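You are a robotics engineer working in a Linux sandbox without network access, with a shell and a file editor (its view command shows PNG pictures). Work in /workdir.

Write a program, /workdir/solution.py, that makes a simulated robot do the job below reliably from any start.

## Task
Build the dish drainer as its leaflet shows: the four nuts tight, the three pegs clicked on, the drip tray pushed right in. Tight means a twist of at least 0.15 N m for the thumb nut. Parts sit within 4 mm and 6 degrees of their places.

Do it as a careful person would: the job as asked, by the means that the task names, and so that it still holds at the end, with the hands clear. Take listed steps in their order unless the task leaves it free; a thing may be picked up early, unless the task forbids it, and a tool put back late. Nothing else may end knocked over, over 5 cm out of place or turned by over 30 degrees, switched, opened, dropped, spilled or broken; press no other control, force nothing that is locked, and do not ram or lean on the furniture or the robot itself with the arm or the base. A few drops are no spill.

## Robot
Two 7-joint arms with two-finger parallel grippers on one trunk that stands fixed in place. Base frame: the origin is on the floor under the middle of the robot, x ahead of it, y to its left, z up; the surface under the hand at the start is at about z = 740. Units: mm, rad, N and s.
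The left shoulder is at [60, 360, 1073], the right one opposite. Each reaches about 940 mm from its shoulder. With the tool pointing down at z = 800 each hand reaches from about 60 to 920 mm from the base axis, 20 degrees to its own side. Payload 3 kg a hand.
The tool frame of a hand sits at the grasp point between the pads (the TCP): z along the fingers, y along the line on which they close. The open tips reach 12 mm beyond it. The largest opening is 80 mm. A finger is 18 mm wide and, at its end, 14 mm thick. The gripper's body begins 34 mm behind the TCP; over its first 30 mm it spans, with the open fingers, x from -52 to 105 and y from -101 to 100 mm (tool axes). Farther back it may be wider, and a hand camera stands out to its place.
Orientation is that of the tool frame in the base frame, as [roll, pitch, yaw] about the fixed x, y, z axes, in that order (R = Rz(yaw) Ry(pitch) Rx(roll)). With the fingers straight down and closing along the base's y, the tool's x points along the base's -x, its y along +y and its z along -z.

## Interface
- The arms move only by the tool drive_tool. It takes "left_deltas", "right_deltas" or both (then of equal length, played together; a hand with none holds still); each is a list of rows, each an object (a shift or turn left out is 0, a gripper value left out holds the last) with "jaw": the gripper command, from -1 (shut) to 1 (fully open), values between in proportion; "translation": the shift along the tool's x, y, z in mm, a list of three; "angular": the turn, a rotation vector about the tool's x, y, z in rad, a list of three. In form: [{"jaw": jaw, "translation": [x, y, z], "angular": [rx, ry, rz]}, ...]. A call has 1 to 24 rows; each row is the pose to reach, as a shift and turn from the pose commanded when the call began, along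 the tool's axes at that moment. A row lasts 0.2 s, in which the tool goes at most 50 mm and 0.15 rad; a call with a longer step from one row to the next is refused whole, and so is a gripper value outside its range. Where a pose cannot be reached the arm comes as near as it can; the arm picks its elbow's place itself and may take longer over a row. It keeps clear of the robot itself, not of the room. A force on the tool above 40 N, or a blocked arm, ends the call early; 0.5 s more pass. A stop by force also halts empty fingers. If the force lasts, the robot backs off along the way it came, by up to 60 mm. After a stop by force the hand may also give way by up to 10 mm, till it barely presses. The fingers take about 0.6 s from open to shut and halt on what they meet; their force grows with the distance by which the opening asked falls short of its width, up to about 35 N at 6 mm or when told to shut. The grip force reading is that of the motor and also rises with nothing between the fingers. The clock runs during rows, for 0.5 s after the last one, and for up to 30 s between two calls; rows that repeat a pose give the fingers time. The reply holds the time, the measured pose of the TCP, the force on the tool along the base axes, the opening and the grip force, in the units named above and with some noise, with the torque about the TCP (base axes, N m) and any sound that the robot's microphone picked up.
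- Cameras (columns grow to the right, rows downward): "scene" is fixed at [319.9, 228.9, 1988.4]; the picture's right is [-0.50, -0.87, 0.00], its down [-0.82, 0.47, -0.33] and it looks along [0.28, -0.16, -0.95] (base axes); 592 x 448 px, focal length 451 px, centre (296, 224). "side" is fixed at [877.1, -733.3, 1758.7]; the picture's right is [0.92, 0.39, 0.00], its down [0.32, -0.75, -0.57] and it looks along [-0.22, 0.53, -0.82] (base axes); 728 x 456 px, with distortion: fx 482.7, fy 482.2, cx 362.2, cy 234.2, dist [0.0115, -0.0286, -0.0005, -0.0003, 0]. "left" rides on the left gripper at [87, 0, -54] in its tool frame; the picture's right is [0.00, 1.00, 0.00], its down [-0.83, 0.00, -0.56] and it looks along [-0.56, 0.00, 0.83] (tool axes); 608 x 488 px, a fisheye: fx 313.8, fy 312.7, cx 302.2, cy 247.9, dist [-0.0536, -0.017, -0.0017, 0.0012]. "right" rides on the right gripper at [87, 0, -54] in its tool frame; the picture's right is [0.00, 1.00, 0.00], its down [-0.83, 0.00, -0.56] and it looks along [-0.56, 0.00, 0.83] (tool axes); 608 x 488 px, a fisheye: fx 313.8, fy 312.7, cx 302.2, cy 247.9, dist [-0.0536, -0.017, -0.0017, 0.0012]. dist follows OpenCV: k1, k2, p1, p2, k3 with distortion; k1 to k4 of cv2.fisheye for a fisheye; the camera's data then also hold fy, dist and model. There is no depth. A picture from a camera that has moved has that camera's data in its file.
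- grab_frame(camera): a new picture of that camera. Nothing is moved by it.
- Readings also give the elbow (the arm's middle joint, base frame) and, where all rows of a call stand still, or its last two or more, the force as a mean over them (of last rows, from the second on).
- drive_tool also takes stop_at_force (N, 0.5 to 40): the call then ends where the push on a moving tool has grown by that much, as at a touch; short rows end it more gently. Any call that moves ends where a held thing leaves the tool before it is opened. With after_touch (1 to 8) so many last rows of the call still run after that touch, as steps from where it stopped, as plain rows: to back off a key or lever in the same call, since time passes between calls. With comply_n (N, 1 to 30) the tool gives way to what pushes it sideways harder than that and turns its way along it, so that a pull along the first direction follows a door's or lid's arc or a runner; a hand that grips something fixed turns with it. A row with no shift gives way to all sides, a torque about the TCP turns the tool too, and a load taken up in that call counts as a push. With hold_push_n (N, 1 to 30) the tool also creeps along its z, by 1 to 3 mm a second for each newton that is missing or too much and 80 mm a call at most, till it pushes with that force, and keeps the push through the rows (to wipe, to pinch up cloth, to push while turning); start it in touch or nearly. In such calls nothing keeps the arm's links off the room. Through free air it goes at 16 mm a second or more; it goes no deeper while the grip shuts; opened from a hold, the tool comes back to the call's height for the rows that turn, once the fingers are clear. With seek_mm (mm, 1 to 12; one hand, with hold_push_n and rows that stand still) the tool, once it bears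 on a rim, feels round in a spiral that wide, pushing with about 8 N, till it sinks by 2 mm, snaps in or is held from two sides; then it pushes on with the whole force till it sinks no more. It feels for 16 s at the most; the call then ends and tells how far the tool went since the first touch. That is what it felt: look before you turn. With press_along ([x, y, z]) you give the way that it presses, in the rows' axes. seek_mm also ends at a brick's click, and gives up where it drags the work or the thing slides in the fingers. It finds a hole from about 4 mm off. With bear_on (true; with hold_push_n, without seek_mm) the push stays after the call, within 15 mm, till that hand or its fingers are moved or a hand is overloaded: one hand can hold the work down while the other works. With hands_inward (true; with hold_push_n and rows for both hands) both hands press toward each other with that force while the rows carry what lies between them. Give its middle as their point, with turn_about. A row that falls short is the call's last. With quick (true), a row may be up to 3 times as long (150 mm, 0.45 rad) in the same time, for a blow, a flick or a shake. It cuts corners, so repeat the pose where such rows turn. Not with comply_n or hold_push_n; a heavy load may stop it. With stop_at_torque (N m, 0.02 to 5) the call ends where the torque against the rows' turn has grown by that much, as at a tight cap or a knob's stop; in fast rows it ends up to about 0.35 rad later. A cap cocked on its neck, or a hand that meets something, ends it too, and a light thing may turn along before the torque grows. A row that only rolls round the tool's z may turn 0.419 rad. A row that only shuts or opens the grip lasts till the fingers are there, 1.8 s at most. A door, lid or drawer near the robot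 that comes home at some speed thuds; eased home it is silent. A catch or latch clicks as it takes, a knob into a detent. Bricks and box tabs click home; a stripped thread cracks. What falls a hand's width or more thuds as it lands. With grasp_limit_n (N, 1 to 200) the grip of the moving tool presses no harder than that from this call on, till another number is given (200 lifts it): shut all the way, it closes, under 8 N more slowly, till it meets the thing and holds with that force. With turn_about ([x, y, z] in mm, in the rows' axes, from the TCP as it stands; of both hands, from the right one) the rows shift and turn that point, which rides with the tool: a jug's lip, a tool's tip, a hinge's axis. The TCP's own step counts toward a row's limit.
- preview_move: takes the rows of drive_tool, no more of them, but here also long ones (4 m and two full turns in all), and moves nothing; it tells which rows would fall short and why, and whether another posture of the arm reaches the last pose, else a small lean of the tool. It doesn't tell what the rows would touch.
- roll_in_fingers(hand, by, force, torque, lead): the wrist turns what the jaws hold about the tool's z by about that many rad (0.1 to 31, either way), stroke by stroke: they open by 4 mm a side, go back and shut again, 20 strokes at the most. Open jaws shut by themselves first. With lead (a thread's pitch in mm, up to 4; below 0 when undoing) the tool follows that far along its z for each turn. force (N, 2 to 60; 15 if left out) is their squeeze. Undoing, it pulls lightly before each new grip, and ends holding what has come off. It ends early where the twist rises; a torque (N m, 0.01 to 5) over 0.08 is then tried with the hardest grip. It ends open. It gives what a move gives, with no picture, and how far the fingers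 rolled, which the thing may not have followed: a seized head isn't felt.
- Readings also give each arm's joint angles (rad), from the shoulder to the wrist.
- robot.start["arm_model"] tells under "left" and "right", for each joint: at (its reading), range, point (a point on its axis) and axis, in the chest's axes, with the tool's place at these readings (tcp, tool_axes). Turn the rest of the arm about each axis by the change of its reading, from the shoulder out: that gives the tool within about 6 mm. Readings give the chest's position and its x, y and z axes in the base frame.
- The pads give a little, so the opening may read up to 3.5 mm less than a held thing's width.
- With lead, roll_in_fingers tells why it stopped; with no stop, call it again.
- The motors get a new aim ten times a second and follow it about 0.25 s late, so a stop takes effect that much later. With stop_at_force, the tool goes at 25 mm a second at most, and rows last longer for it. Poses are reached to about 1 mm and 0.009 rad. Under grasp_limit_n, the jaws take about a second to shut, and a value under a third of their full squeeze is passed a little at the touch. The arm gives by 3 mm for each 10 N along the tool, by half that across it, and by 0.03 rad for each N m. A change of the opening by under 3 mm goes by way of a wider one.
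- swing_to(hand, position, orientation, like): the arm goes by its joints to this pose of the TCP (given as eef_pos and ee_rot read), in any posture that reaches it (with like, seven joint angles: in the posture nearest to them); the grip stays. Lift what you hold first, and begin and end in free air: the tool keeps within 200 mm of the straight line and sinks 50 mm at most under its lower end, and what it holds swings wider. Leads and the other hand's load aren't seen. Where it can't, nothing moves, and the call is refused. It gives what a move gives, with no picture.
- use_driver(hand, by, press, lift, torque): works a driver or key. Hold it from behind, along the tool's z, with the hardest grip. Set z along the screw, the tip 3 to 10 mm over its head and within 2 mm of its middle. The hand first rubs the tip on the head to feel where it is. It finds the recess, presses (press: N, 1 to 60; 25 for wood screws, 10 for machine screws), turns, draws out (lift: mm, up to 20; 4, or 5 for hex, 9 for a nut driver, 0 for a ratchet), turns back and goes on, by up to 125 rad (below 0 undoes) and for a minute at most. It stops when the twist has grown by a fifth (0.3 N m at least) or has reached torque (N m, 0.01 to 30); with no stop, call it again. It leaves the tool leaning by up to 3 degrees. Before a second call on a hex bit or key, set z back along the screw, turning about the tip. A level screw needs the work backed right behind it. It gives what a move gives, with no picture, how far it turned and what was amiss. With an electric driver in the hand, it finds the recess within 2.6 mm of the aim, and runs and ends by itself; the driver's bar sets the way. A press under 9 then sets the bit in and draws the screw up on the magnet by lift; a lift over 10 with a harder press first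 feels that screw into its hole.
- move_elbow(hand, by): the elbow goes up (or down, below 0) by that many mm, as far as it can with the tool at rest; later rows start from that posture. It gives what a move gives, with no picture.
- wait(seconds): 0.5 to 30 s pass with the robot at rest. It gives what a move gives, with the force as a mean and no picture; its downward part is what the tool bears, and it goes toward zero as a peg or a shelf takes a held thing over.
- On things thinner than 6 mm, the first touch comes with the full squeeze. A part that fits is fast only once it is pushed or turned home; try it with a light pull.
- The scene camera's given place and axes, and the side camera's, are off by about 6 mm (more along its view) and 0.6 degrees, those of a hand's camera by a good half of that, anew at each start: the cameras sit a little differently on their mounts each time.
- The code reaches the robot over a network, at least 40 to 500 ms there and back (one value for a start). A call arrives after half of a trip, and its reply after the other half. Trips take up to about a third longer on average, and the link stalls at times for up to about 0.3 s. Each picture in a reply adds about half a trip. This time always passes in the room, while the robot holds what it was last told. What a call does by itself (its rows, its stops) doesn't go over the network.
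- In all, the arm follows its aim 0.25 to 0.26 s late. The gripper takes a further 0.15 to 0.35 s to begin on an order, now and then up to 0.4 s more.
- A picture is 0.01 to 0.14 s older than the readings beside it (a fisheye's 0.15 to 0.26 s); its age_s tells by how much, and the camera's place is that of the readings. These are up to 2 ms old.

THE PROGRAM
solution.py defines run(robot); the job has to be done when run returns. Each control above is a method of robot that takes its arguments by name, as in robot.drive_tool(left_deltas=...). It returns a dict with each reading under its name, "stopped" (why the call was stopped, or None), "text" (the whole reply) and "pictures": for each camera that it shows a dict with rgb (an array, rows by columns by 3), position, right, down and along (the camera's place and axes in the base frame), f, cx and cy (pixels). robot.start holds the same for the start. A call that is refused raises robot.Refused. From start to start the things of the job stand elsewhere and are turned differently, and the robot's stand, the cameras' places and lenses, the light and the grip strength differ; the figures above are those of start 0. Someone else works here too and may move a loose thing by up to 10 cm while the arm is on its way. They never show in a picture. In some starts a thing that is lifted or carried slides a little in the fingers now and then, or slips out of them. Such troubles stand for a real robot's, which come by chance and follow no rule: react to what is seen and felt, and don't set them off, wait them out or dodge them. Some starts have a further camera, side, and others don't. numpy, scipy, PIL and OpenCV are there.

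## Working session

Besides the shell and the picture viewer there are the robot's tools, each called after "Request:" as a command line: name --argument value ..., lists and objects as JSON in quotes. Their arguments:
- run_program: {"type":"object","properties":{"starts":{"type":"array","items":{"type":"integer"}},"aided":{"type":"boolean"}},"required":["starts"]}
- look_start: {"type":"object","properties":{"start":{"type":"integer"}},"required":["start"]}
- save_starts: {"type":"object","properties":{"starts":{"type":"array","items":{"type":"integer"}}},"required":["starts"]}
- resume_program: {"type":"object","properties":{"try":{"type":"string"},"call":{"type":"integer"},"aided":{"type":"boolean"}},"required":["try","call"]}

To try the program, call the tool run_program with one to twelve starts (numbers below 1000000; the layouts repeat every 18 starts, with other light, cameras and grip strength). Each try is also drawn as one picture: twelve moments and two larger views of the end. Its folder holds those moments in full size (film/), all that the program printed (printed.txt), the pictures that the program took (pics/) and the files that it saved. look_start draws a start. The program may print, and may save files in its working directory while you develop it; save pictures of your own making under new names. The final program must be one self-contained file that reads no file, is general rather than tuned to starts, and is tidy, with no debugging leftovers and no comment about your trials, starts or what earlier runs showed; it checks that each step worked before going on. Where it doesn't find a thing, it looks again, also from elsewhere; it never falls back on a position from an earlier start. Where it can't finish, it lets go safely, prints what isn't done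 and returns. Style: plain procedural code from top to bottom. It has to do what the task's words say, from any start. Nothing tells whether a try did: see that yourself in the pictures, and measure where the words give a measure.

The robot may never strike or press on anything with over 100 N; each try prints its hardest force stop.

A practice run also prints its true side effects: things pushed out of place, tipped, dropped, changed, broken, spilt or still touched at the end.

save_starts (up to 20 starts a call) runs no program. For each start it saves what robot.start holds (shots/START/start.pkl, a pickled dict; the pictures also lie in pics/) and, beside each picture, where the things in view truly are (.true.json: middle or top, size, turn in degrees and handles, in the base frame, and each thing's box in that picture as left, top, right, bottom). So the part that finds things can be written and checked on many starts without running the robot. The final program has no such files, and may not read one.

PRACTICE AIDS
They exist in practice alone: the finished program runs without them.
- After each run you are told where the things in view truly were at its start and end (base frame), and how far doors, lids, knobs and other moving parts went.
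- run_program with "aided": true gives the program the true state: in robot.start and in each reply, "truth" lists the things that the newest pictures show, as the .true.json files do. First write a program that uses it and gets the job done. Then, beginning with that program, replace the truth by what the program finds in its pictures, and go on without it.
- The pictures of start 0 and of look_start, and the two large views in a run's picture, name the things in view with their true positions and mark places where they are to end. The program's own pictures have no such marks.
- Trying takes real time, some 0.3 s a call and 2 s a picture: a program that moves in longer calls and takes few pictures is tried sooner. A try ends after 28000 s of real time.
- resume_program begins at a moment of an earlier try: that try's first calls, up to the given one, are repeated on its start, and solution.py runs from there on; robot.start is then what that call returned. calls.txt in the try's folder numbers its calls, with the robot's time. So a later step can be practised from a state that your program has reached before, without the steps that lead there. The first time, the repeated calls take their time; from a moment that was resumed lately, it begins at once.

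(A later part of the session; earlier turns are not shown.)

```bash
cd /workdir; cat src/e_find.py src/b_shapes.py
```

```text
# ---------------------------------------------------------------- finding parts anywhere on the table

SLICES = {'frame': [FRAME_RIM], 'basket': [BASKET_RIM], 'tray': [12], 'cup': [15, 55, 95], 'peg': [12], 'nut': [10],
          'post': range(45, 146, 20)}
DISTANCE = {'frame': 270, 'basket': 260, 'tray': 250, 'cup': 200, 'post': 190, 'peg': 160, 'nut': 140}
LOOKOUTS = [(400, 400, 0, -15), (680, 420, -60, -10), (580, 130, 75, -12), (380, 100, -10, 0)]  # x, y, yaw, pitch
FLOORS = {'frame': FRAME_RIM - 28.5, 'basket': BASKET_RIM - 28.5, 'tray': 4}  # where a dropped part may come to lie
SURE = 0.58  # the share of its outline by which a part counts as seen
SURE_OF_POST = 0.75  # a post has no colour of its own, so more must be seen of it


def blurred(image, mm):
    return cv2.GaussianBlur(np.asarray(image, np.float32), (0, 0), mm / CELL)


def area(*outlines):
    """A map of the convex hulls of these sets of points."""
    mask = np.zeros(GRID.shape[:2], np.uint8)
    for points in outlines:
        cells = np.round((points[:, :2] - GRID[0, 0]) / CELL).astype(np.int32)
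        cv2.fillConvexPoly(mask, cv2.convexHull(cells[:, ::-1].copy()), 1)
    return mask > 0


def distance_from(mask):
    return np.minimum(cv2.distanceTransform((~mask).astype(np.uint8), cv2.DIST_L2, 5), 1e4) * CELL


def footprints(things):
    return area(*[points_of([thing]) for thing in things])


def known():
    return [thing for thing in others(S['load']) if thing['kind'] != 'holder' and not thing.get('lost')]


def floors():
    """A map of the height of the floors of the frame, the basket and the tray; 0 elsewhere."""
    heights = np.zeros(GRID.shape[:2])
    for thing in known():
        if thing['kind'] in FLOORS:
            corners = apply(raised(thing['pose'], FLOORS[thing['kind']]), block(-122, 122, -80, 80, 0, 0))
            heights = np.maximum(heights, area(corners) * corners[:, 2].mean())
    return heights


def taken():
    """A map of the places where a part is known to be, but for those floors that are being searched."""
    return footprints(known()) & (S['floors'] == 0) | footprints([thing for thing in known() if thing['kind'] not in FLOORS])


def from_above(pic, image, height, aside=0.0):
    """What an image shows at this height (and so far aside), as a map of the table, and how well it sees each cell."""
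    out = GRID[::3, ::3] - eye(pic)[0][:2]
    across = out[..., ::-1] * [1, -1] / (np.linalg.norm(out, axis=2, keepdims=True) + 1e-6)
    points = np.dstack([GRID[::3, ::3] + aside * across, np.full(out.shape[:2], height)])
    coarse = np.dstack([project(pic, points), np.sum((points - eye(pic)[0]) ** 2, 2)]).astype(np.float32)
    fine = cv2.warpAffine(coarse, np.eye(2, 3) * 3, GRID.shape[1::-1], borderMode=cv2.BORDER_REPLICATE)
    return sample(image, fine[..., :2]), (sample(pic['free'], fine[..., :2]) > 250) * np.minimum(1e5 / fine[..., 2], 1.5)


def upright_edges(pic):
    """An image of the edges that point at the spot under the camera."""
    out = np.dstack(np.indices(pic['free'].shape)[::-1]) - project(pic, eye(pic)[0] - [0, 0, 100])
    out /= np.linalg.norm(out, axis=2, keepdims=True) + 1e-6
    down, right = np.gradient(cv2.GaussianBlur(pic['any'], (0, 0), 0.7), axis=(0, 1))
    across = np.linalg.norm(right * out[..., 1:] - down * out[..., :1], axis=2)
    along = np.linalg.norm(right * out[..., :1] + down * out[..., 1:], axis=2)
    return cv2.dilate(np.clip((across - 3 * along) / 0.025, 0, 1).astype(np.float32), np.ones((3, 3)))


def evidence(pic, kind):
    """A map of how much a picture speaks for such a part, and the weight of each cell."""
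    heights = [np.maximum(S['table'] + BOARD / 2, S['floors'][::3, ::3]) + z for z in SLICES[kind]]
    if kind == 'post':
        image = upright_edges(pic)
        shown, weight = np.moveaxis([[from_above(pic, image, z, aside) for z in heights] for aside in (-7.2, 7.2)], 2, 0)
        return ((shown * weight).sum(1) / (weight.sum(1) + 1e-6)).min(0) - 0.3, weight.mean((0, 1))
    image = pic['blue' if kind == 'tray' else COLOUR[kind][0]]
    shown, weight = np.moveaxis([from_above(pic, image, z) for z in heights], 1, 0)
    if kind == 'tray':
        shown = np.clip(shown - S['neutral'][pic['hand']], -0.02, 0.12)
    if kind in ('cup', 'peg'):
        shown = np.log(np.clip(shown, 0.02, 0.2) / 0.02)
    return shown.mean(0), weight.min(0)


def likeness(pics, kind):
    """For each cell of the map, how much it looks like the place of such a part, and at which yaw."""
    shown, weight = np.moveaxis([evidence(pic, kind) for pic in pics], 1, 0)
    image = np.float32((shown * weight).sum(0) / (weight.sum(0) + (1 if kind == 'post' else 0.01)))
    if kind in ('post', 'cup'):
        return image if kind == 'post' else blurred(image, 25), np.zeros(image.shape)
    size = int(np.abs(cloud(kind)[:, :2]).max() / CELL * 1.2) + 16
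    scores, yaws = [], np.arange(0, 360, 4 if SYMMETRY[kind] == 1 else 360)
    for yaw in yaws:
        shape = np.zeros((2 * size + 1,) * 2, np.uint8)
        for piece in SHAPES[kind]:
            if piece[:, 2].min() <= SLICES[kind][0] <= piece[:, 2].max():
                corners = (apply(turn(z=yaw), piece)[:, 1::-1] / CELL + size) * 16
                cv2.fillConvexPoly(shape, cv2.convexHull(corners.astype(np.int32)), 1, cv2.LINE_8, 4)
        kernel = blurred(shape, 2.5) - blurred(shape, 10)
        scores.append(cv2.filter2D(image, -1, kernel / np.abs(kernel).sum()))
    return np.max(scores, 0), yaws[np.argmax(scores, 0)]


def candidates(pics, kind, region):
    """The places that look like such a part and hold no known thing, the likeliest first.  The region is a map of weights."""
    score, yaw = likeness(pics, kind)
    feet = np.min([np.linalg.norm(GRID - shoulder(hand)[:2], axis=2) for hand in SIDE], 0) < ARM_FOOT + 70
    score = np.where((region > 0) & ~feet, score * region, -np.inf)
    while score.max() > -np.inf:
        score[distance_from(taken()) < 8] = -np.inf
        cell = np.unravel_index(score.argmax(), score.shape)
        yield shift(*GRID[cell], max(ground(GRID[cell]), S['floors'][cell])) @ turn(z=yaw[cell])
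        score[np.linalg.norm(GRID - GRID[cell], axis=2) < (22 if kind in ('post', 'peg', 'nut') else 50)] = -np.inf


def rests(kind, guess):
    """Ways in which a part may rest about where the guess has it, in groups, the likeliest first."""
    centre = apply(guess, MIDDLE[kind])
    upright = shift(*centre[:2], max(ground(centre), points_of([{'kind': kind, 'pose': guess}])[:, 2].min()))
    yield [guess]
    yield [upright @ turn(z=yaw) for yaw in range(0, 360 // SYMMETRY[kind], 30)]
    half = MIDDLE[kind][2]
    for tilt, height in [(90, np.abs(cloud(kind)[:, 0]).max())] + [(30, 13), (180, half)] * (kind == 'nut'):
        yield [raised(upright, height) @ turn(z=yaw) @ turn(y=tilt) @ shift(z=-half) for yaw in range(0, 360, 30 if tilt < 180 else 360)]


def flat_pose_near(pics, kind, guess):
    """The pose of the frame, the tray or the basket, on the table or a board and either way round."""
    poses = [fit(pics, kind, T, ON_TABLE, (12, 7, 4, 3)) for T in (guess, on_table(guess), raised(on_table(guess), BOARD))]
    for flips in ((0,), (0, 180)):
        poses = [fit(pics, kind, T @ turn(z=flip), ANY_WAY, (4, 3, 2), stiffness=2) for T in poses for flip in flips]
        poses = [max(poses, key=lambda T: agreement(pics, kind, T, 2))]
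    return poses[0], agreement(pics, kind, poses[0])


def pose_near(pics, kind, guess, enough=0.85):
    """The pose near the guess that fits the pictures best, and the share of its outline that they show."""
    if SYMMETRY[kind] == 1:
        return flat_pose_near(pics, kind, guess)
    best = (0.0, guess)
    for group in rests(kind, guess):
        for T in group:
            T = fit(pics, kind, fit(pics, kind, T, (0, 1, 2), (12, 7)), ANY_WAY, (8, 5, 3, 2, 2))
            doubt = 0.14 * (lean(T) > 3.5) if kind == 'post' else 0.04 * (lean(T) > 45)
            best = max(best, (agreement(pics, kind, T) - doubt, T), key=lambda item: item[0])
        if best[0] > enough:
            break
    return grounded(pics, kind, best[1]), best[0]


def grounded(pics, kind, T):
    """Refines a pose by the knowledge that a part so near the table or a board rests on it."""
    upright = kind in ('nut', 'peg') and lean(T) < 6
    if upright:
        T = fit(pics, kind, shift(*spot(T)), (0, 1, 2))
    levels = S['table'] + np.array([BOARD] if kind == 'post' and lean(T) < 45 else [0, BOARD])
    for _ in range(2):
        rise = min(levels - apply(T, np.vstack(SHAPES[kind]))[:, 2].min(), key=abs)
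        if abs(rise) < 6:
            T = fit(pics, kind, raised(T, rise), (0, 1) if upright else (0, 1, 3, 4, 5))
    return T


def sure(kind):
    return SURE_OF_POST if kind == 'post' else SURE


def stands_free(thing):
    """Whether a part rests on the table, a board or a floor, and in no known thing's place."""
    height = points_of([thing])[:, 2].min() - max(S['table'], on_map('floors', middle(thing)))
    return -6 < height < BOARD + 6 and not taken()[area(middle(thing)[None])].any()


def showing(pics, point):
    """The nearest of the pictures that show a point."""
    near = sorted((pic for pic in pics if shows(pic, point)), key=lambda pic: np.linalg.norm(eye(pic)[0] - point))
    return [pic for pic in near[:5] if np.linalg.norm(eye(pic)[0] - point) < 520]


def search(kind, number, pics, region):
    """Finds so many more parts of a kind in a region, with a closer look where the pictures leave a doubt."""
    found, visited = [], []
    for _ in range(4):
        doubts = []
        for guess in candidates(pics, kind, region):
            thing = {'kind': kind, 'pose': guess}
            near = unhidden(showing(pics, middle(thing)), thing)
            rays = np.array([unit(eye(pic)[0] - middle(thing)) for pic in near]).reshape(-1, 3)
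            if (rays @ rays.T).min(initial=1) < (0.97 if any(apart(guess, T)[0] < 30 for T in visited) else 0.88):
                thing['pose'], share = pose_near(near, kind, guess, 0.7)
                if share > (0.8 if doubts else sure(kind)) and stands_free(thing):
                    S['things'].append(thing)
                    found.append(thing)
                    if len(found) == number:
                        return found
                    continue
            if all(apart(guess, other)[0] > 30 for other in visited):
                doubts.append(guess)
            if len(doubts) == 6:
                break
        visited += doubts[:1]
        if doubts:
            pics += views(apply(doubts[0], MIDDLE[kind]), 260, pitches=(0, 12))
    raise Trouble('a %s is nowhere to be seen' % kind)


def look_round():
    """Pictures of the whole table, from both hands."""
    pics = []
    for hand, side in SIDE.items():
        for x, y, yaw, pitch in LOOKOUTS:
            T = pointing(side * yaw, pitch)
            travel(hand, placed(T, [x, side * y, 1080] - apply(T, CAMERA)), 80)
            pics.append(picture(hand))
    return pics


def calibrate(pics):
    """Finds the frame, and from it how the hand cameras really sit on their mounts."""
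    thick = [k for k, piece in enumerate(SHAPES['frame']) if len(piece) > 16 or piece[:, 2].min() > FRAME_RIM - 3]
    T = next(candidates(pics, 'frame', np.ones(GRID.shape[:2], bool)))
    T = fit(showing(pics, spot(T)), 'frame', T, ON_TABLE, (12, 8), thick)
    for hand in ('left', 'right'):
        pics += views(apply(T, [20, 0, 40]), DISTANCE['frame'], pitches=(25, 0, -25), hand=hand)
    near = [pic for pic in pics if shows(pic, apply(T, MIDDLE['frame']))]
    T = fit(near, 'frame', T, LEVEL, (12, 8, 6), thick, tuple(SIDE))
    T = fit(near, 'frame', T, LEVEL, (4, 3, 2, 2), None, tuple(SIDE))
    for hand in SIDE:
        if sum(agreement([pic], 'frame', T) > 0.8 for pic in near if pic['hand'] == hand) < 3:
            raise Trouble('the frame is not seen well enough')
    S.update(calibrated=True, table=T[2, 3], frame={'kind': 'frame', 'pose': T})
    S['things'].append(S['frame'])


def map_table(pics):
    """Maps the boards on which the parts are laid out, the table between them, and the free room over it."""
    S['neutral'] = {hand: np.median(np.concatenate([pic['blue'][pic['free'] > 0] for pic in pics if pic['hand'] == hand]))
                    for hand in SIDE}
    shown, weight = np.moveaxis([from_above(pic, np.float32(pic['blue'] < S['neutral'][pic['hand']] - 0.22), S['table'] + BOARD)
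                                 for pic in pics], 1, 0)
    tan = np.uint8((shown * weight).sum(0) > 0.45 * weight.sum(0))
    count, labels = cv2.connectedComponents(cv2.morphologyEx(tan, cv2.MORPH_OPEN, np.ones((7, 7), np.uint8)))
    boards = []
    for centre, size, yaw in (cv2.minAreaRect(np.float32(GRID[labels == k])) for k in range(1, count)):
        if min(size) > 200:
            kind = 'narrow board' if min(size) < 310 else 'wide board'
            T = shift(*centre, S['table']) @ turn(z=yaw + 90 * (size[0] > size[1]))
            boards.append(apply(fit(pics, kind, T, ON_TABLE, (16, 12, 8, 5, 3)), SHAPES[kind][0])[:, :2])
    table = area(np.vstack(boards + [points_of([S['frame']])[:, :2]] * (len(boards) < 2)))
    room = (distance_from(table) < 45) | footprints([S['frame']]) | (np.abs(GRID) < PARKED[:2] + 110).all(2)
    S['off_boards'] = distance_from(area(*boards)) - distance_from(~area(*boards))
    S['off_table'] = distance_from(table) - distance_from(~table)
    S['off_room'] = distance_from(np.maximum.accumulate(room[::-1])[::-1])


def whole_table():
    return np.interp(S['off_table'], [0, 200], [1, 0.5], right=0)


def survey():
    """Finds every part, keeping high up until the tall ones are known."""
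    S.update(things=[], lowest=S['table'] + 210, calibrated=False, mount={hand: np.zeros(6) for hand in SIDE},
             off_boards=np.full(GRID.shape[:2], 99.0), off_room=np.zeros(GRID.shape[:2]), floors=np.zeros(GRID.shape[:2]))
    start = S['robot'].start
    S['camera'] = {hand: inv(tool(hand, start)) @ camera_pose(start['pictures'][hand]) for hand in SIDE}
    pics = look_round()
    calibrate(pics)
    map_table(pics)
    for kind in ('basket', 'tray', 'cup', 'post', 'peg', 'nut'):
        search(kind, NUMBER[kind], pics, whole_table())
    S['things'] += [{'kind': 'holder', 'pose': post['pose']} for post in loose('post')]
    S['lowest'] = S['table']


def on_table(T):
    """The pose of a flat part, without the small errors that lift or tilt it."""
    return shift(*spot(T)[:2], S['table']) @ turn(z=heading(T))


def loose(*kinds):
    return [thing for thing in S['things'] if thing['kind'] in kinds and 'seat' not in thing]


def mounted(*kinds):
    return [thing for thing in S['things'] if 'seat' in thing and (thing['kind'] in kinds or not kinds)]


def find_again(thing):
    """Searches for a part that is not where it was: first round that place, then all over the table."""
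    last = middle(thing)
    thing['lost'] = True
    S.update(lowest=S['table'] + 235, floors=floors() * (thing['kind'] not in FLOORS))
    try:
        pics = views(np.append(last[:2], S['table'] + 20), 300, pitches=(0, 0, 0))
        try:
            found = search(thing['kind'], 1, pics, np.linalg.norm(GRID - last[:2], axis=2) < 220)
        except Trouble:
            found = search(thing['kind'], 1, pics + look_round(), whole_table())
        thing['pose'] = found[0]['pose']
        thing['lost'] = False
        S['things'] = others(*found)
    finally:
        S.update(lowest=S['table'], floors=np.zeros(GRID.shape[:2]))


def locate(thing):
    """Looks closely at a part from two sides, or from more if in doubt, and notes its pose.  Gives the pictures."""
    kind = thing['kind']
    for _ in range(3):
        if thing.get('lost'):
            find_again(thing)
        pics = unhidden(views(middle(thing), DISTANCE[kind], thing), thing)
        T, share = pose_near(pics, kind, thing['pose'])
        if 0.4 < share < 0.8:
            pics = unhidden(views(middle(thing), DISTANCE[kind], thing, earlier=pics), thing)
            T, share = pose_near(pics, kind, thing['pose'])
        if share > SURE:
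            thing['pose'] = T
            return pics
        thing['lost'] = True
    raise Trouble('the %s is not seen well enough' % kind)


def follow_drainer(pics):
    """Corrects the pose of the frame and of all that is on it.  Tells whether the pictures show it there."""
    top = (mounted('basket') or [S['frame']])[0]
    pics = unhidden(pics, top)
    T = fit(pics, top['kind'], top['pose'], ON_TABLE, (5, 3, 2, 2), stiffness=0.5)
    if agreement(pics, top['kind'], T, least=400) < SURE:
        return False
    change = T @ inv(top['pose'])
    for thing in [S['frame']] + mounted():
        thing['pose'] = change @ thing['pose']
    return True


def locate_drainer():
    """Looks at the frame with all that is on it, and searches for it if it has been moved."""
    frame = S['frame']
    for _ in range(3):
        pics = views(apply(frame['pose'], [20, 0, 110 if mounted('basket') else 40]), DISTANCE['frame'], frame)
        seen, before = follow_drainer(pics), frame['pose']
        for thing in [frame] + mounted():
            thing['lost'] = not seen
        if seen:
            return pics
        if S['load']:
            break
        find_again(frame)
        frame['pose'] = on_table(frame['pose'])
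        for thing in mounted():
            thing.update(pose=frame['pose'] @ inv(before) @ thing['pose'], lost=False)
    raise Trouble('the frame is not seen well enough')

# ---------------------------------------------------------------- the parts, as lists of convex pieces
# The drainer's axes: x toward the cup holder, y from the front (tray handle, pegs) to the back.

def rod(a, b, radius, end_radius=None):
    a, b = np.array(a, float), np.array(b, float)
    sides = 8 if radius < 2.8 else 24
    w = unit(b - a)
    u = unit(np.cross(w, [0, 0, 1] if abs(w[2]) < 0.9 else [0, 1, 0]))
    angle = np.arange(sides)[:, None] * 2 * np.pi / sides
    ring = (np.cos(angle) * u + np.sin(angle) * np.cross(w, u)) * 2 / (1 + np.cos(np.pi / sides))
    return np.vstack([a + radius * ring, b + (end_radius or radius) * ring])


def wire(points, radius):
    return [rod(a, b, radius) for a, b in zip(points, points[1:])]


def lathe(*profile):
    """The convex body through these (radius, height) pairs."""
    return np.vstack([rod((0, 0, z0), (0, 0, z1), r0, r1) for (r0, z0), (r1, z1) in zip(profile, profile[1:])])


def block(x0, x1, y0, y1, z0, z1):
    return np.array([[x, y, z] for x in (x0, x1) for y in (y0, y1) for z in (z0, z1)], float)


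def rounded(half_x, half_y, z):
    return np.array([[sx * (half_x - 8 + 8 * np.cos(a)), sy * (half_y - 8 + 8 * np.sin(a)), z]
                     for sx in (-1, 1) for sy in (-1, 1) for a in np.linspace(0, np.pi / 2, 5)])


def wire_basket(rim):
    pieces = []
    for s in (-1, 1):
        pieces += [rod((-130, s * 85, rim), (130, s * 85, rim), 2.5), rod((s * 140, -75, rim), (s * 140, 75, rim), 2.5)]
        pieces += wire([(-140, s * 40, rim), (-118, s * 40, rim - 28), (118, s * 40, rim - 28), (140, s * 40, rim)], 1.2)
    for x in np.linspace(-118, 118, 15):
        pieces += wire([(x, -85, rim), (x, -81.2, rim - 28), (x, -76, rim - 31), (x, 76, rim - 31),
                        (x, 81.2, rim - 28), (x, 85, rim)], 1.2)
    return pieces


def frame_pieces():
    pieces = [rod((x, y, 0), (x, y, LEG_TOP), 12) for x, y in CORNERS] + wire_basket(FRAME_RIM)
    pieces += wire([(140, -47, FRAME_RIM), (206.5, -47, FRAME_RIM), (206.5, 47, FRAME_RIM), (140, 47, FRAME_RIM)], 2.25)
    for s in (-1, 1):
        pieces += wire([(140, s * 25, FRAME_RIM), (140, s * 25, 14.5), (206.5, s * 25, 14.5), (206.5, s * 25, FRAME_RIM)], 1.8)
        pieces.append(block(s * 122.5, s * 127, -75, 75, 4, 15))
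    return pieces + [block(-130, 130, 86.4, 90.8, 4, 15)]


def basket_pieces():
    pieces = [rod((x, y, BASKET_RIM - 3), (x, y, BASKET_RIM + 3), 11.6) for x, y in CORNERS] + wire_basket(BASKET_RIM)
    for x, y in PINS:
        pieces += [block(x - 7.5, x + 7.5, -112.8, -84, 30.1, TAB_TOP), rod((x, y, TAB_TOP), (x, y, PIN_TOP), 3)]
    return pieces


CORNERS = [(-140, 85), (140, 85), (-140, -85), (140, -85)]
PINS = [(-75, -105.3), (0, -105.3), (75, -105.3)]
LEG_TOP, FRAME_RIM, SOCKET_FLOOR = 72.0, 66.2, 30.0
BASKET_RIM, TAB_TOP, PIN_TOP = 32.4, 34.2, 52.0
SHOULDER, STUD_TOP = 150.0, 167.0
TRAY_HANDLE = (0, -116.8, 14)  # a point on its front face

SHAPES = {
    'frame': frame_pieces(),
    'basket': basket_pieces(),
    'tray': [np.vstack([rounded(121, 85, 15.3), rounded(121, 85, 2.4), rounded(119, 83, 0)]),
             np.vstack([block(-25, 25, -116.8, -111.5, 0, 22), block(-24, 24, -115.8, -112.5, 0, 23.5)]), block(-25, 25, -112, -80, 0, 3)],
    'cup': [np.vstack([rounded(28.1, 42, 99.5), rounded(26, 40, 3.5), rounded(20, 34, 0)])],
    'post': [block(-6, 6, -6, 6, 0, SHOULDER), lathe((2.9, SHOULDER), (2.9, STUD_TOP - 1.5), (1.9, STUD_TOP))],
    'peg': [lathe((10.7, 0), (10.7, 20), (6.7, 30.3)), lathe((6.7, 30.3), (6, 57), (3.4, 61.7))],
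    'nut': [lathe((12.8, 0), (12.8, 15.2), (10, 18.8))],
    'holder': [lathe((12, 0), (12, 30))],
    'narrow board': [block(-130, 130, -230, 230, 0, BOARD)],
    'wide board': [block(-175, 175, -230, 230, 0, BOARD)],
}
MIDDLE = {kind: np.array([0, 0, np.vstack(pieces)[:, 2].max() / 2]) for kind, pieces in SHAPES.items()}
NUMBER = {'frame': 1, 'basket': 1, 'tray': 1, 'cup': 1, 'post': 4, 'peg': 3, 'nut': 4}
SYMMETRY = {'frame': 1, 'basket': 1, 'tray': 1, 'cup': 2, 'post': 4, 'peg': 24, 'nut': 24}

# Where the parts belong: nuts and pegs in the basket's axes, the others in the frame's.
SEATS = {
    'tray': [shift()],
    'cup': [shift(173.3, 0, 16.5)],
    'post': [shift(x, y, SOCKET_FLOOR) for x, y in CORNERS],
    'basket': [shift(z=SOCKET_FLOOR + SHOULDER - BASKET_RIM + 2.5)],
    'nut': [shift(x, y, BASKET_RIM + 3.5) for x, y in CORNERS],
    'peg': [shift(x, y, TAB_TOP + 1) for x, y in PINS],
}
# How far above its seat a part first meets what guides it, and how far it may stay there once it is guided.
ENTRY = {'frame': 90, 'tray': 5, 'cup': 52, 'post': 42, 'basket': 17, 'nut': 11, 'peg': 17}
GUIDED = {'cup': 20, 'post': 20, 'basket': 3, 'nut': 8.5, 'peg': 14}
```

```bash
cd /workdir; cat src/c_arm.py src/c_see.py
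```

```text
# ---------------------------------------------------------------- what an arm can reach and what it would touch

def forward(hand, q):
    """The tool poses for these rows of joint angles, with a point and the axis of each joint."""
    arm, start = S['robot'].start['arm_model'][hand], S['robot'].start
    point, axis = np.array(arm['point']), np.array(arm['axis'])
    twist = np.zeros((7, 4, 4))
    twist[:, :3, :3], twist[:, :3, 3] = np.cross(np.eye(3), axis[:, None]), np.cross(point, axis)
    angle = (q - arm['at']).T[:, :, None, None]
    links = np.eye(4) + np.sin(angle) * twist[:, None] + (1 - np.cos(angle)) * (twist @ twist)[:, None]
    T = framed(start['chest position'], start['chest axes'])
    for k in range(7):
        T = links[k] = T @ links[k]
    points = np.einsum('knij,kj->nki', links[..., :3, :3], point) + links[..., :3, 3].transpose(1, 0, 2)
    return T @ framed(arm['tcp'], arm['tool_axes']), points, np.einsum('knij,kj->nki', links[..., :3, :3], axis)


def postures(hand, goals):
    """The joint angles, elbow up, for these tool poses, and how much play (rad) the arm has left in each."""
    goals = np.asarray(goals)
    low, high = np.transpose(S['robot'].start['arm_model'][hand]['range'])
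    low[3] = STRETCHED_ELBOW
    q = np.tile([0, 0.2, 0, 2.0, 0, 1.0, 0], (len(goals), 1))
    centre = (low[6] + high[6]) / 2
    for step in range(16):
        T, points, axes = forward(hand, q)
        error = np.hstack([(goals[:, :3, 3] - T[:, :3, 3]) / 300,
                           Rotation.from_matrix(goals[:, :3, :3] @ T[:, :3, :3].transpose(0, 2, 1)).as_rotvec()])
        if step == 0:
            out = goals[:, :3, 3] - points[:, 0]
            q[:, 0] = np.arctan2(out[:, 1], out[:, 0]) * axes[:, 0, 2]
            q[:, 6] = (error[:, 5] - q[:, 0] * axes[:, 0, 2]) * axes[:, 6, 2]
            continue
        J = np.concatenate([np.cross(axes, T[:, None, :3, 3] - points) / 300, axes], 2)
        relief = (np.maximum(low + 0.5 - q, 0) - np.maximum(q - high + 0.5, 0)) * 0.6 * (6 < step < 13)
        rest = error[..., None] - J.transpose(0, 2, 1) @ relief[..., None]
        change = relief + (J @ np.linalg.solve(J.transpose(0, 2, 1) @ J + 0.001 * np.eye(6), rest))[..., 0]
        q += change / np.maximum(1, np.abs(change).max(1, keepdims=True) / 0.35)
        q[:, 6] = centre + wrap(q[:, 6] - centre, 2 * np.pi)
    swivel = np.abs(np.sin(q[:, 1]) * np.sin(q[:, 2]))
    play = np.minimum(np.minimum(q - low, high - q).min(1), 0.55 - swivel)
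    return q, play - 30 * np.linalg.norm(error, axis=1)


def shoulder(hand):
    return forward(hand, np.zeros((1, 7)))[1][0, 0]


def cloud(kind):
    """Points all over a part, in its own axes."""
    if kind not in S['clouds']:
        points = []
        for piece in SHAPES[kind]:
            faces = piece[ConvexHull(piece).simplices]
            steps = np.linspace(0, 1, int(np.linalg.norm(np.ptp(piece, axis=0)) / 5) + 2)[:, None, None, None]
            points.append((faces + steps * (np.roll(faces, 1, axis=1) - faces)).reshape(-1, 3))
        points = np.vstack(points)
        S['clouds'][kind] = points[np.unique(np.round(points / 5), axis=0, return_index=True)[1]]
    return S['clouds'][kind]


def points_of(things):
    return np.vstack([np.zeros((0, 3))] + [apply(thing['pose'], cloud(thing['kind'])) for thing in things])


def middle(thing):
    return apply(thing['pose'], MIDDLE[thing['kind']])


def on_map(name, points):
    """The values of one of the table's maps under these points."""
    cells = np.clip(np.round((points[..., :2] - GRID[0, 0]) / CELL).astype(int), 0, np.array(GRID.shape[:2]) - 1)
    return S[name][cells[..., 0], cells[..., 1]]


def ground(points, outside=0.01, inside=0.0):
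    """The height of the table or a board under these points, rising evenly across a board's edge between these distances from it."""
    return S['table'] + np.interp(on_map('off_boards', points), [-inside, outside], [BOARD, 0])


def hand_boxes(width):
    """The fingers (the first four) and the body of a hand as (x0, x1, y0, y1, z0, z1) in the tool's axes."""
    y = width / 2
    return np.array([(-9, 9, y, y + 15, -7, 12), (-9, 9, -y - 15, -y, -7, 12),
                     (-11, 11, y + 5, y + 25, -34, -7), (-11, 11, -y - 25, -y - 5, -34, -7),
                     (-21, 21, -102, 102, -50, -34), (-32, 32, -102, 102, -100, -50), (-52, -20, -25, 25, -76, -40),
                     (75, 110, -22, 22, -80, -44), (20, 100, -15, 15, -110, -65), (-50, 50, -50, 50, -265, -100)], float)


def gap_to_boxes(points, boxes):
    outside = np.maximum(np.maximum(boxes[:, None, ::2] - points, points - boxes[:, None, 1::2]), 0)
    return np.sqrt(np.einsum('bpk,bpk->bp', outside, outside).min(initial=1e6))


def trial(hand, poses, width, things, load=None):
    """For each tool pose: the play left to the arm, the least gap that the arm and its load keep to
    these things, the table, the arms' feet and the idle arm, and how far the hand sticks out of the room known to be free."""
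    q, play = postures(hand, poses)
    joints = forward(hand, q)[1]
    points, boxes = points_of(things), hand_boxes(width)
    feet = shoulder(hand)[:2] * [[1, 1], [1, -1]]
    body = np.vstack([block(*box) for box in boxes[4:]])
    tips = np.vstack([block(*box) for box in boxes[:2]])
    gap, out = np.zeros(len(q)), np.zeros(len(q))
    for k in np.flatnonzero(play > -0.2):
        T = poses[k]
        own, corners, ends = apply(inv(T), points), apply(T, body), apply(T, tips)
        forearm = joints[k, 5] + np.outer([0, 0.25, 0.5], joints[k, 3] - joints[k, 5])
        wrist = np.array([joints[k, 5], apply(T, [0, 0, -205])])
        gaps = [gap_to_boxes(own[(np.abs(own - [20, 0, -120]) < [140, 140, 180]).all(1)], boxes),
                cdist(forearm, points).min(initial=1e3) - 70, forearm[:, 2].min() - 70 - S['table'],
                (corners[:, 2] - ground(corners, 40)).min(), 5 * (ends[:, 2] - ground(ends, 5, 6)).min(),
                cdist(corners[:, :2], feet).min() - ARM_FOOT, cdist(wrist[:, :2], feet[1:]).min() - OTHER_ARM,
                gap_to_boxes(wrist * [1, -SIDE[hand], 1] - PARKED, IDLE_ARM) - 115]
        if load:
            bounds = np.stack([cloud(load['kind']).min(0), cloud(load['kind']).max(0)], 1).ravel()
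            gaps.append(gap_to_boxes(apply(load['grip'], own), bounds[None]))
            corners = np.vstack([corners, apply(T @ inv(load['grip']), block(*bounds))])
        gap[k], out[k] = min(gaps), on_map('off_room', corners).max()
    return play, gap, out


def effort(hand, poses, width, things, load=None):
    """For each tool pose, how awkward it is to work there: 0 if easy, infinite if it can't be done."""
    play, gap, out = trial(hand, poses, width, things, load)
    beyond = np.maximum(-SIDE[hand] * np.asarray(poses)[:, 1, 3] - 100, 0)
    cost = 6 * np.maximum(0.35 - play, 0) + 3 * np.maximum(1 - gap / 20, 0) ** 2 + out / 20 + beyond / 150
    return np.where((play > 0.05) & (gap > 2), cost, np.inf)

# ---------------------------------------------------------------- cameras

def eye(pic):
    """Where the camera is, and its axes as rows, with the correction found for its mount."""
    fix = S['mount'][pic['hand']]
    return pic['position'] + fix[:3] @ pic['axes'], cv2.Rodrigues(-fix[3:])[0] @ pic['axes']


def lens(pic, q):
    """The pixels of points given in the camera's axes."""
    r = np.hypot(q[..., 0], q[..., 1]) + 1e-9
    theta = np.minimum(np.arctan2(r, q[..., 2]), 1.45)
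    scale = theta * np.polyval([*pic['dist'][::-1], 1], theta * theta) / r
    return np.stack([q[..., 0] * scale * pic['f'] + pic['cx'], q[..., 1] * scale * pic['fy'] + pic['cy']], -1)


def project(pic, points):
    centre, axes = eye(pic)
    return lens(pic, (points - centre) @ axes.T)


def sample(image, pixels):
    flat = np.asarray(pixels, np.float32).reshape(-1, 2)
    grid = np.vstack([flat, np.zeros((1000 - len(flat) % 1000, 2), np.float32)]).reshape(-1, 1000, 2)
    values = cv2.remap(image, grid, None, cv2.INTER_LINEAR)
    return values.reshape(-1, *image.shape[2:])[:len(flat)].reshape(pixels.shape[:-1] + image.shape[2:])


def outline(pic, pieces, T, gap=3.0):
    """Points along the silhouette of each piece (in the part's axes), their pixels and outward
    normals, the piece that each belongs to, and the mask of all pieces."""
    own = np.vstack(pieces)
    rays = apply(T, own) - eye(pic)[0]
    rays /= np.linalg.norm(rays, axis=1)[:, None]
    starts = np.cumsum([0] + [len(piece) for piece in pieces])
    ahead = np.add.reduceat(rays, starts[:-1])
    ahead /= np.linalg.norm(ahead, axis=1)[:, None]
    across = np.cross(ahead, [0.6, 0.8, 0.001])
    across /= np.linalg.norm(across, axis=1)[:, None]
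    owner = np.repeat(np.arange(len(pieces)), np.diff(starts))
    depth = np.maximum((rays * ahead[owner]).sum(1), 0.02)
    flat = np.stack([(rays * axis[owner]).sum(1) / depth for axis in (across, np.cross(ahead, across))], 1)
    flat = (flat * 1000).astype(np.float32)
    hulls = [cv2.convexHull(flat[a:b], returnPoints=False)[:, 0] + a for a, b in zip(starts, starts[1:])]
    first = np.concatenate(hulls)
    second = np.concatenate([np.append(hull[1:], hull[0]) for hull in hulls])
    length = np.linalg.norm(rays[first] - rays[second], axis=1) * pic['f']
    count = np.maximum(1, np.round(length / gap)).astype(int)
    edge = np.repeat(np.arange(len(first)), count)
    nth = np.arange(len(edge)) - np.repeat(np.cumsum(count) - count, count)
    step = ((own[second] - own[first]) / count[:, None])[edge]
    points = own[first[edge]] + (nth[:, None] + 0.5) * step
    pixels, corners = project(pic, apply(T, points)), project(pic, apply(T, points - step / 2))
    along = (pixels - corners) / (np.linalg.norm(pixels - corners, axis=1)[:, None] + 1e-12)
    piece = owner[first[edge]]
    mask = np.zeros(pic['rgb'].shape[:2], np.uint8)
    for polygon in np.split(np.round(corners * 16).astype(np.int32), np.flatnonzero(np.diff(piece)) + 1):
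        cv2.fillPoly(mask, [polygon], 255, cv2.LINE_8, 4)
    return {'point': points, 'pixel': pixels, 'normal': np.stack([along[:, 1], -along[:, 0]], 1),
            'piece': piece, 'step': step, 'weight': (length / count / gap)[edge]}, mask


def finger_pieces(width):
    pieces = []
    for s in (-1, 1):
        y = width / 2
        pieces += [block(-9, 9, s * y, s * (y + 15), -7, 12.5),
                   np.vstack([block(-9, 9, s * (y + 8), s * (y + 15), -7, -6), block(-11, 11, s * (y + 12), s * (y + 27), -36, -21)])]
    return pieces


def camera_pose(pic):
    u, _, vt = np.linalg.svd(np.array([pic['right'], pic['down'], pic['along']], float))
    return framed(pic['position'], u @ vt)


def picture(hand):
    return prepared(hand, S['robot'].grab_frame(camera=hand)['pictures'][hand], opening(hand))


def prepared(hand, pic, width):
    """A hand camera's picture with the tool's pose, its colour cues, and the part of it that shows the room."""
    pic = dict(pic, hand=hand, axes=camera_pose(pic)[:3, :3].T, tool=camera_pose(pic) @ inv(S['camera'][hand]))
    smooth = cv2.GaussianBlur(pic['rgb'].astype(np.float32), (0, 0), 0.6)
    red, green, blue = cv2.split(smooth)
    light = smooth.max(2)
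    level = max(np.percentile(light[60:-110, 100:-100], 80), 30)
    pic['dark'] = 1 - light / level
    pic['teal'] = ((green + blue) / 2 - red) / level
    pic['blue'] = np.log((blue + 5) / (red + 5))
    pic['tan'] = -pic['blue']
    pic['slate'] = np.dstack([pic['blue'], 0.2 * light / level])
    pic['any'] = smooth / level
    free = np.zeros(light.shape, np.uint8)
    cv2.circle(free, (round(pic['cx']), round(pic['cy'])), round(0.98 * pic['f']), 255, -1)
    free[outline(pic, finger_pieces(width) + [block(-20, 20, -102, 102, -45, -33)], pic['tool'], 8)[1] > 0] = 0
    free[round(pic['cy'] + 0.66 * pic['f']):] = 0
    margin = 2 if S['calibrated'] else 16
    pic['free'] = cv2.erode(free, np.ones((2 * margin + 1,) * 2, np.uint8), borderValue=0)
    return pic


def unhidden(pics, subject):
    """The pictures without the places where another thing stands in front of this one."""
    result = []
    for pic in pics:
        camera, hidden = eye(pic)[0], np.zeros_like(pic['free'])
        for thing in S['things']:
            if thing is S['load'] and thing is not subject:
                thing = dict(thing, pose=pic['tool'] @ inv(thing['grip']))
            nearer = np.linalg.norm(middle(thing) - camera) < np.linalg.norm(middle(subject) - camera)
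            if thing is not subject and nearer and not thing.get('lost') and shows(pic, points_of([thing])).any():
                hidden |= outline(pic, SHAPES[thing['kind']], thing['pose'], 8)[1]
        result.append(dict(pic, free=pic['free'] & ~cv2.dilate(hidden, np.ones((5, 5), np.uint8))))
    return result


def shows(pic, points):
    return sample(pic['free'], project(pic, points)) > 250


# ---------------------------------------------------------------- fitting a part's outline to pictures

COLOUR = {'frame': ('dark', 0.05), 'basket': ('dark', 0.05), 'nut': ('dark', 0.05), 'cup': ('teal', 0.03),
          'peg': ('teal', 0.03), 'tray': ('slate', 0.018), 'post': ('any', 0.035),
          'narrow board': ('tan', 0.04), 'wide board': ('tan', 0.04)}
ON_TABLE, LEVEL, ANY_WAY = (0, 1, 5), (0, 1, 2, 5), (0, 1, 2, 3, 4, 5)


def edges(image, pixels, normals, reach):
    """How far along each normal the nearest strong fall of the image lies, and how steep it is."""
    offsets = np.arange(-reach - 1, reach + 1.01, 0.5)
    line = pixels[:, None] + offsets[None, :, None] * normals[:, None]
    side = (normals[:, ::-1] * [-1, 1])[:, None]
    profile = sum(sample(image, line + s * side) for s in (-1, 0, 1)) / 3
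    fall = profile[:, :-2] - profile[:, 2:]
    if fall.ndim == 3:
        fall = np.linalg.norm(fall, axis=2)
    inner = fall[:, 1:-1]
    score = inner * (inner >= fall[:, :-2]) * (inner > fall[:, 2:]) * np.exp(-0.8 * (offsets[2:-2] / reach) ** 2)
    best, row = score.argmax(1), np.arange(len(pixels))
    a, b, c = fall[row, best], fall[row, best + 1], fall[row, best + 2]
    vertex = np.clip(0.25 * (a - c) / np.minimum(a - 2 * b + c, -1e-6), -0.25, 0.25)
    return offsets[best + 2] + vertex, b * (score.max(1) > 0)


def matches(pic, kind, T, reach, pieces=None):
    """The visible outline points of a part, with the edge that each finds in the picture."""
    line, mask = outline(pic, SHAPES[kind], T)
    clear = sample(pic['free'], line['pixel']) > 250
    for gap in (2.0, 3.5):
        clear &= sample(mask, line['pixel'] + gap * line['normal']) < 30
    if kind == 'post':  # its ends tell more than its long sides, but its foot may be in a holder or a socket
        line['weight'] *= 1 + 2.5 * (line['step'][:, 2] == 0)
        sleeve = S['table'] + (LEG_TOP - 3 if T[2, 3] > S['table'] + 20 else 45)
        clear &= (apply(T, line['point'])[:, 2] > sleeve) | (lean(T) > 30)
    if pieces is not None:
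        clear &= np.isin(line['piece'], pieces)
    line = {key: value[clear] for key, value in line.items()}
    colour, least = COLOUR[kind]
    offset, steep = edges(pic[colour], line['pixel'], line['normal'], reach) if clear.any() else (np.zeros(0),) * 2
    return dict(line, offset=offset, found=steep > least)


def agreement(pics, kind, T, slack=1.3, least=12):
    """The share of a part's visible outline (counted as no less than so many points) that the
    pictures show in that very place, to within so many pixels."""
    lines = [matches(pic, kind, T, slack + 1.2) for pic in pics]
    good = sum(line['weight'] @ (line['found'] & (np.abs(line['offset']) < slack)) for line in lines)
    return good / max(sum(line['weight'].sum() for line in lines), least)


def fit(pics, kind, T, free=ANY_WAY, reaches=(4, 2.5, 2), pieces=None, mounts=(), stiffness=0.0, about=None):
    """Moves a part along and about the free axes (of the base, or of the pose named) until its outline
    lies on the pictures' edges.  The camera mounts of the hands named are corrected with it."""
    T = T.copy()
    size = 7 + 6 * len(mounts)
    active = list(free) + list(range(6, size))
    moved = np.zeros(size)
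    for reach in reaches:
        pivot = shift(*apply(T, MIDDLE[kind])) if about is None else about
        rows, errors, weights = [], [], []
        for pic in pics:
            line = matches(pic, kind, T, reach, pieces)
            line = {key: value[line['found']] for key, value in line.items()}
            centre, axes = eye(pic)
            world = apply(T, line['point'])
            q = (world - centre) @ axes.T
            slope = np.stack([((lens(pic, q + 0.01 * e) - line['pixel']) * line['normal']).sum(1) * 100 for e in np.eye(3)], 1)
            row = np.zeros((len(q), size))
            row[:, :3], row[:, 6] = slope @ axes @ pivot[:3, :3], 1
            row[:, 3:6] = np.cross(apply(inv(pivot), world), row[:, :3])
            if pic['hand'] in mounts:
                k = 7 + 6 * mounts.index(pic['hand'])
                row[:, k:k + 3], row[:, k + 3:k + 6] = -slope, -np.cross(q, slope)
            rows.append(row[:, active])
            errors.append(line['offset'])
            weights.append(line['weight'])
        J, error, weight = np.vstack(rows), np.concatenate(errors), np.concatenate(weights)
        if len(error) < 10:
            break
        damping = np.array([0.01] * 3 + [10] * 3 + [5] + ([0.1] * 3 + [2e4] * 3) * len(mounts))[active]
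        spring = np.append(stiffness * np.repeat([1, 2500], 3), np.zeros(size - 6))[active]
        x = np.zeros(len(active))
        for scale in reach * np.array([1, 0.6, 0.4, 0.3, 0.25, 0.25]):
            w = weight / (1 + ((error - J @ x) / scale) ** 2)
            x = np.linalg.solve(J.T @ (w[:, None] * J) + np.diag(damping + spring), J.T @ (w * error) - spring * moved[active])
        step = np.zeros(size)
        step[active] = x
        moved += step
        T = pivot @ shift(*step[:3]) @ turn(*np.degrees(step[3:6])) @ inv(pivot) @ T
        for k, hand in enumerate(mounts):
            S['mount'][hand] = S['mount'][hand] + step[7 + 6 * k:13 + 6 * k]
    return T
```

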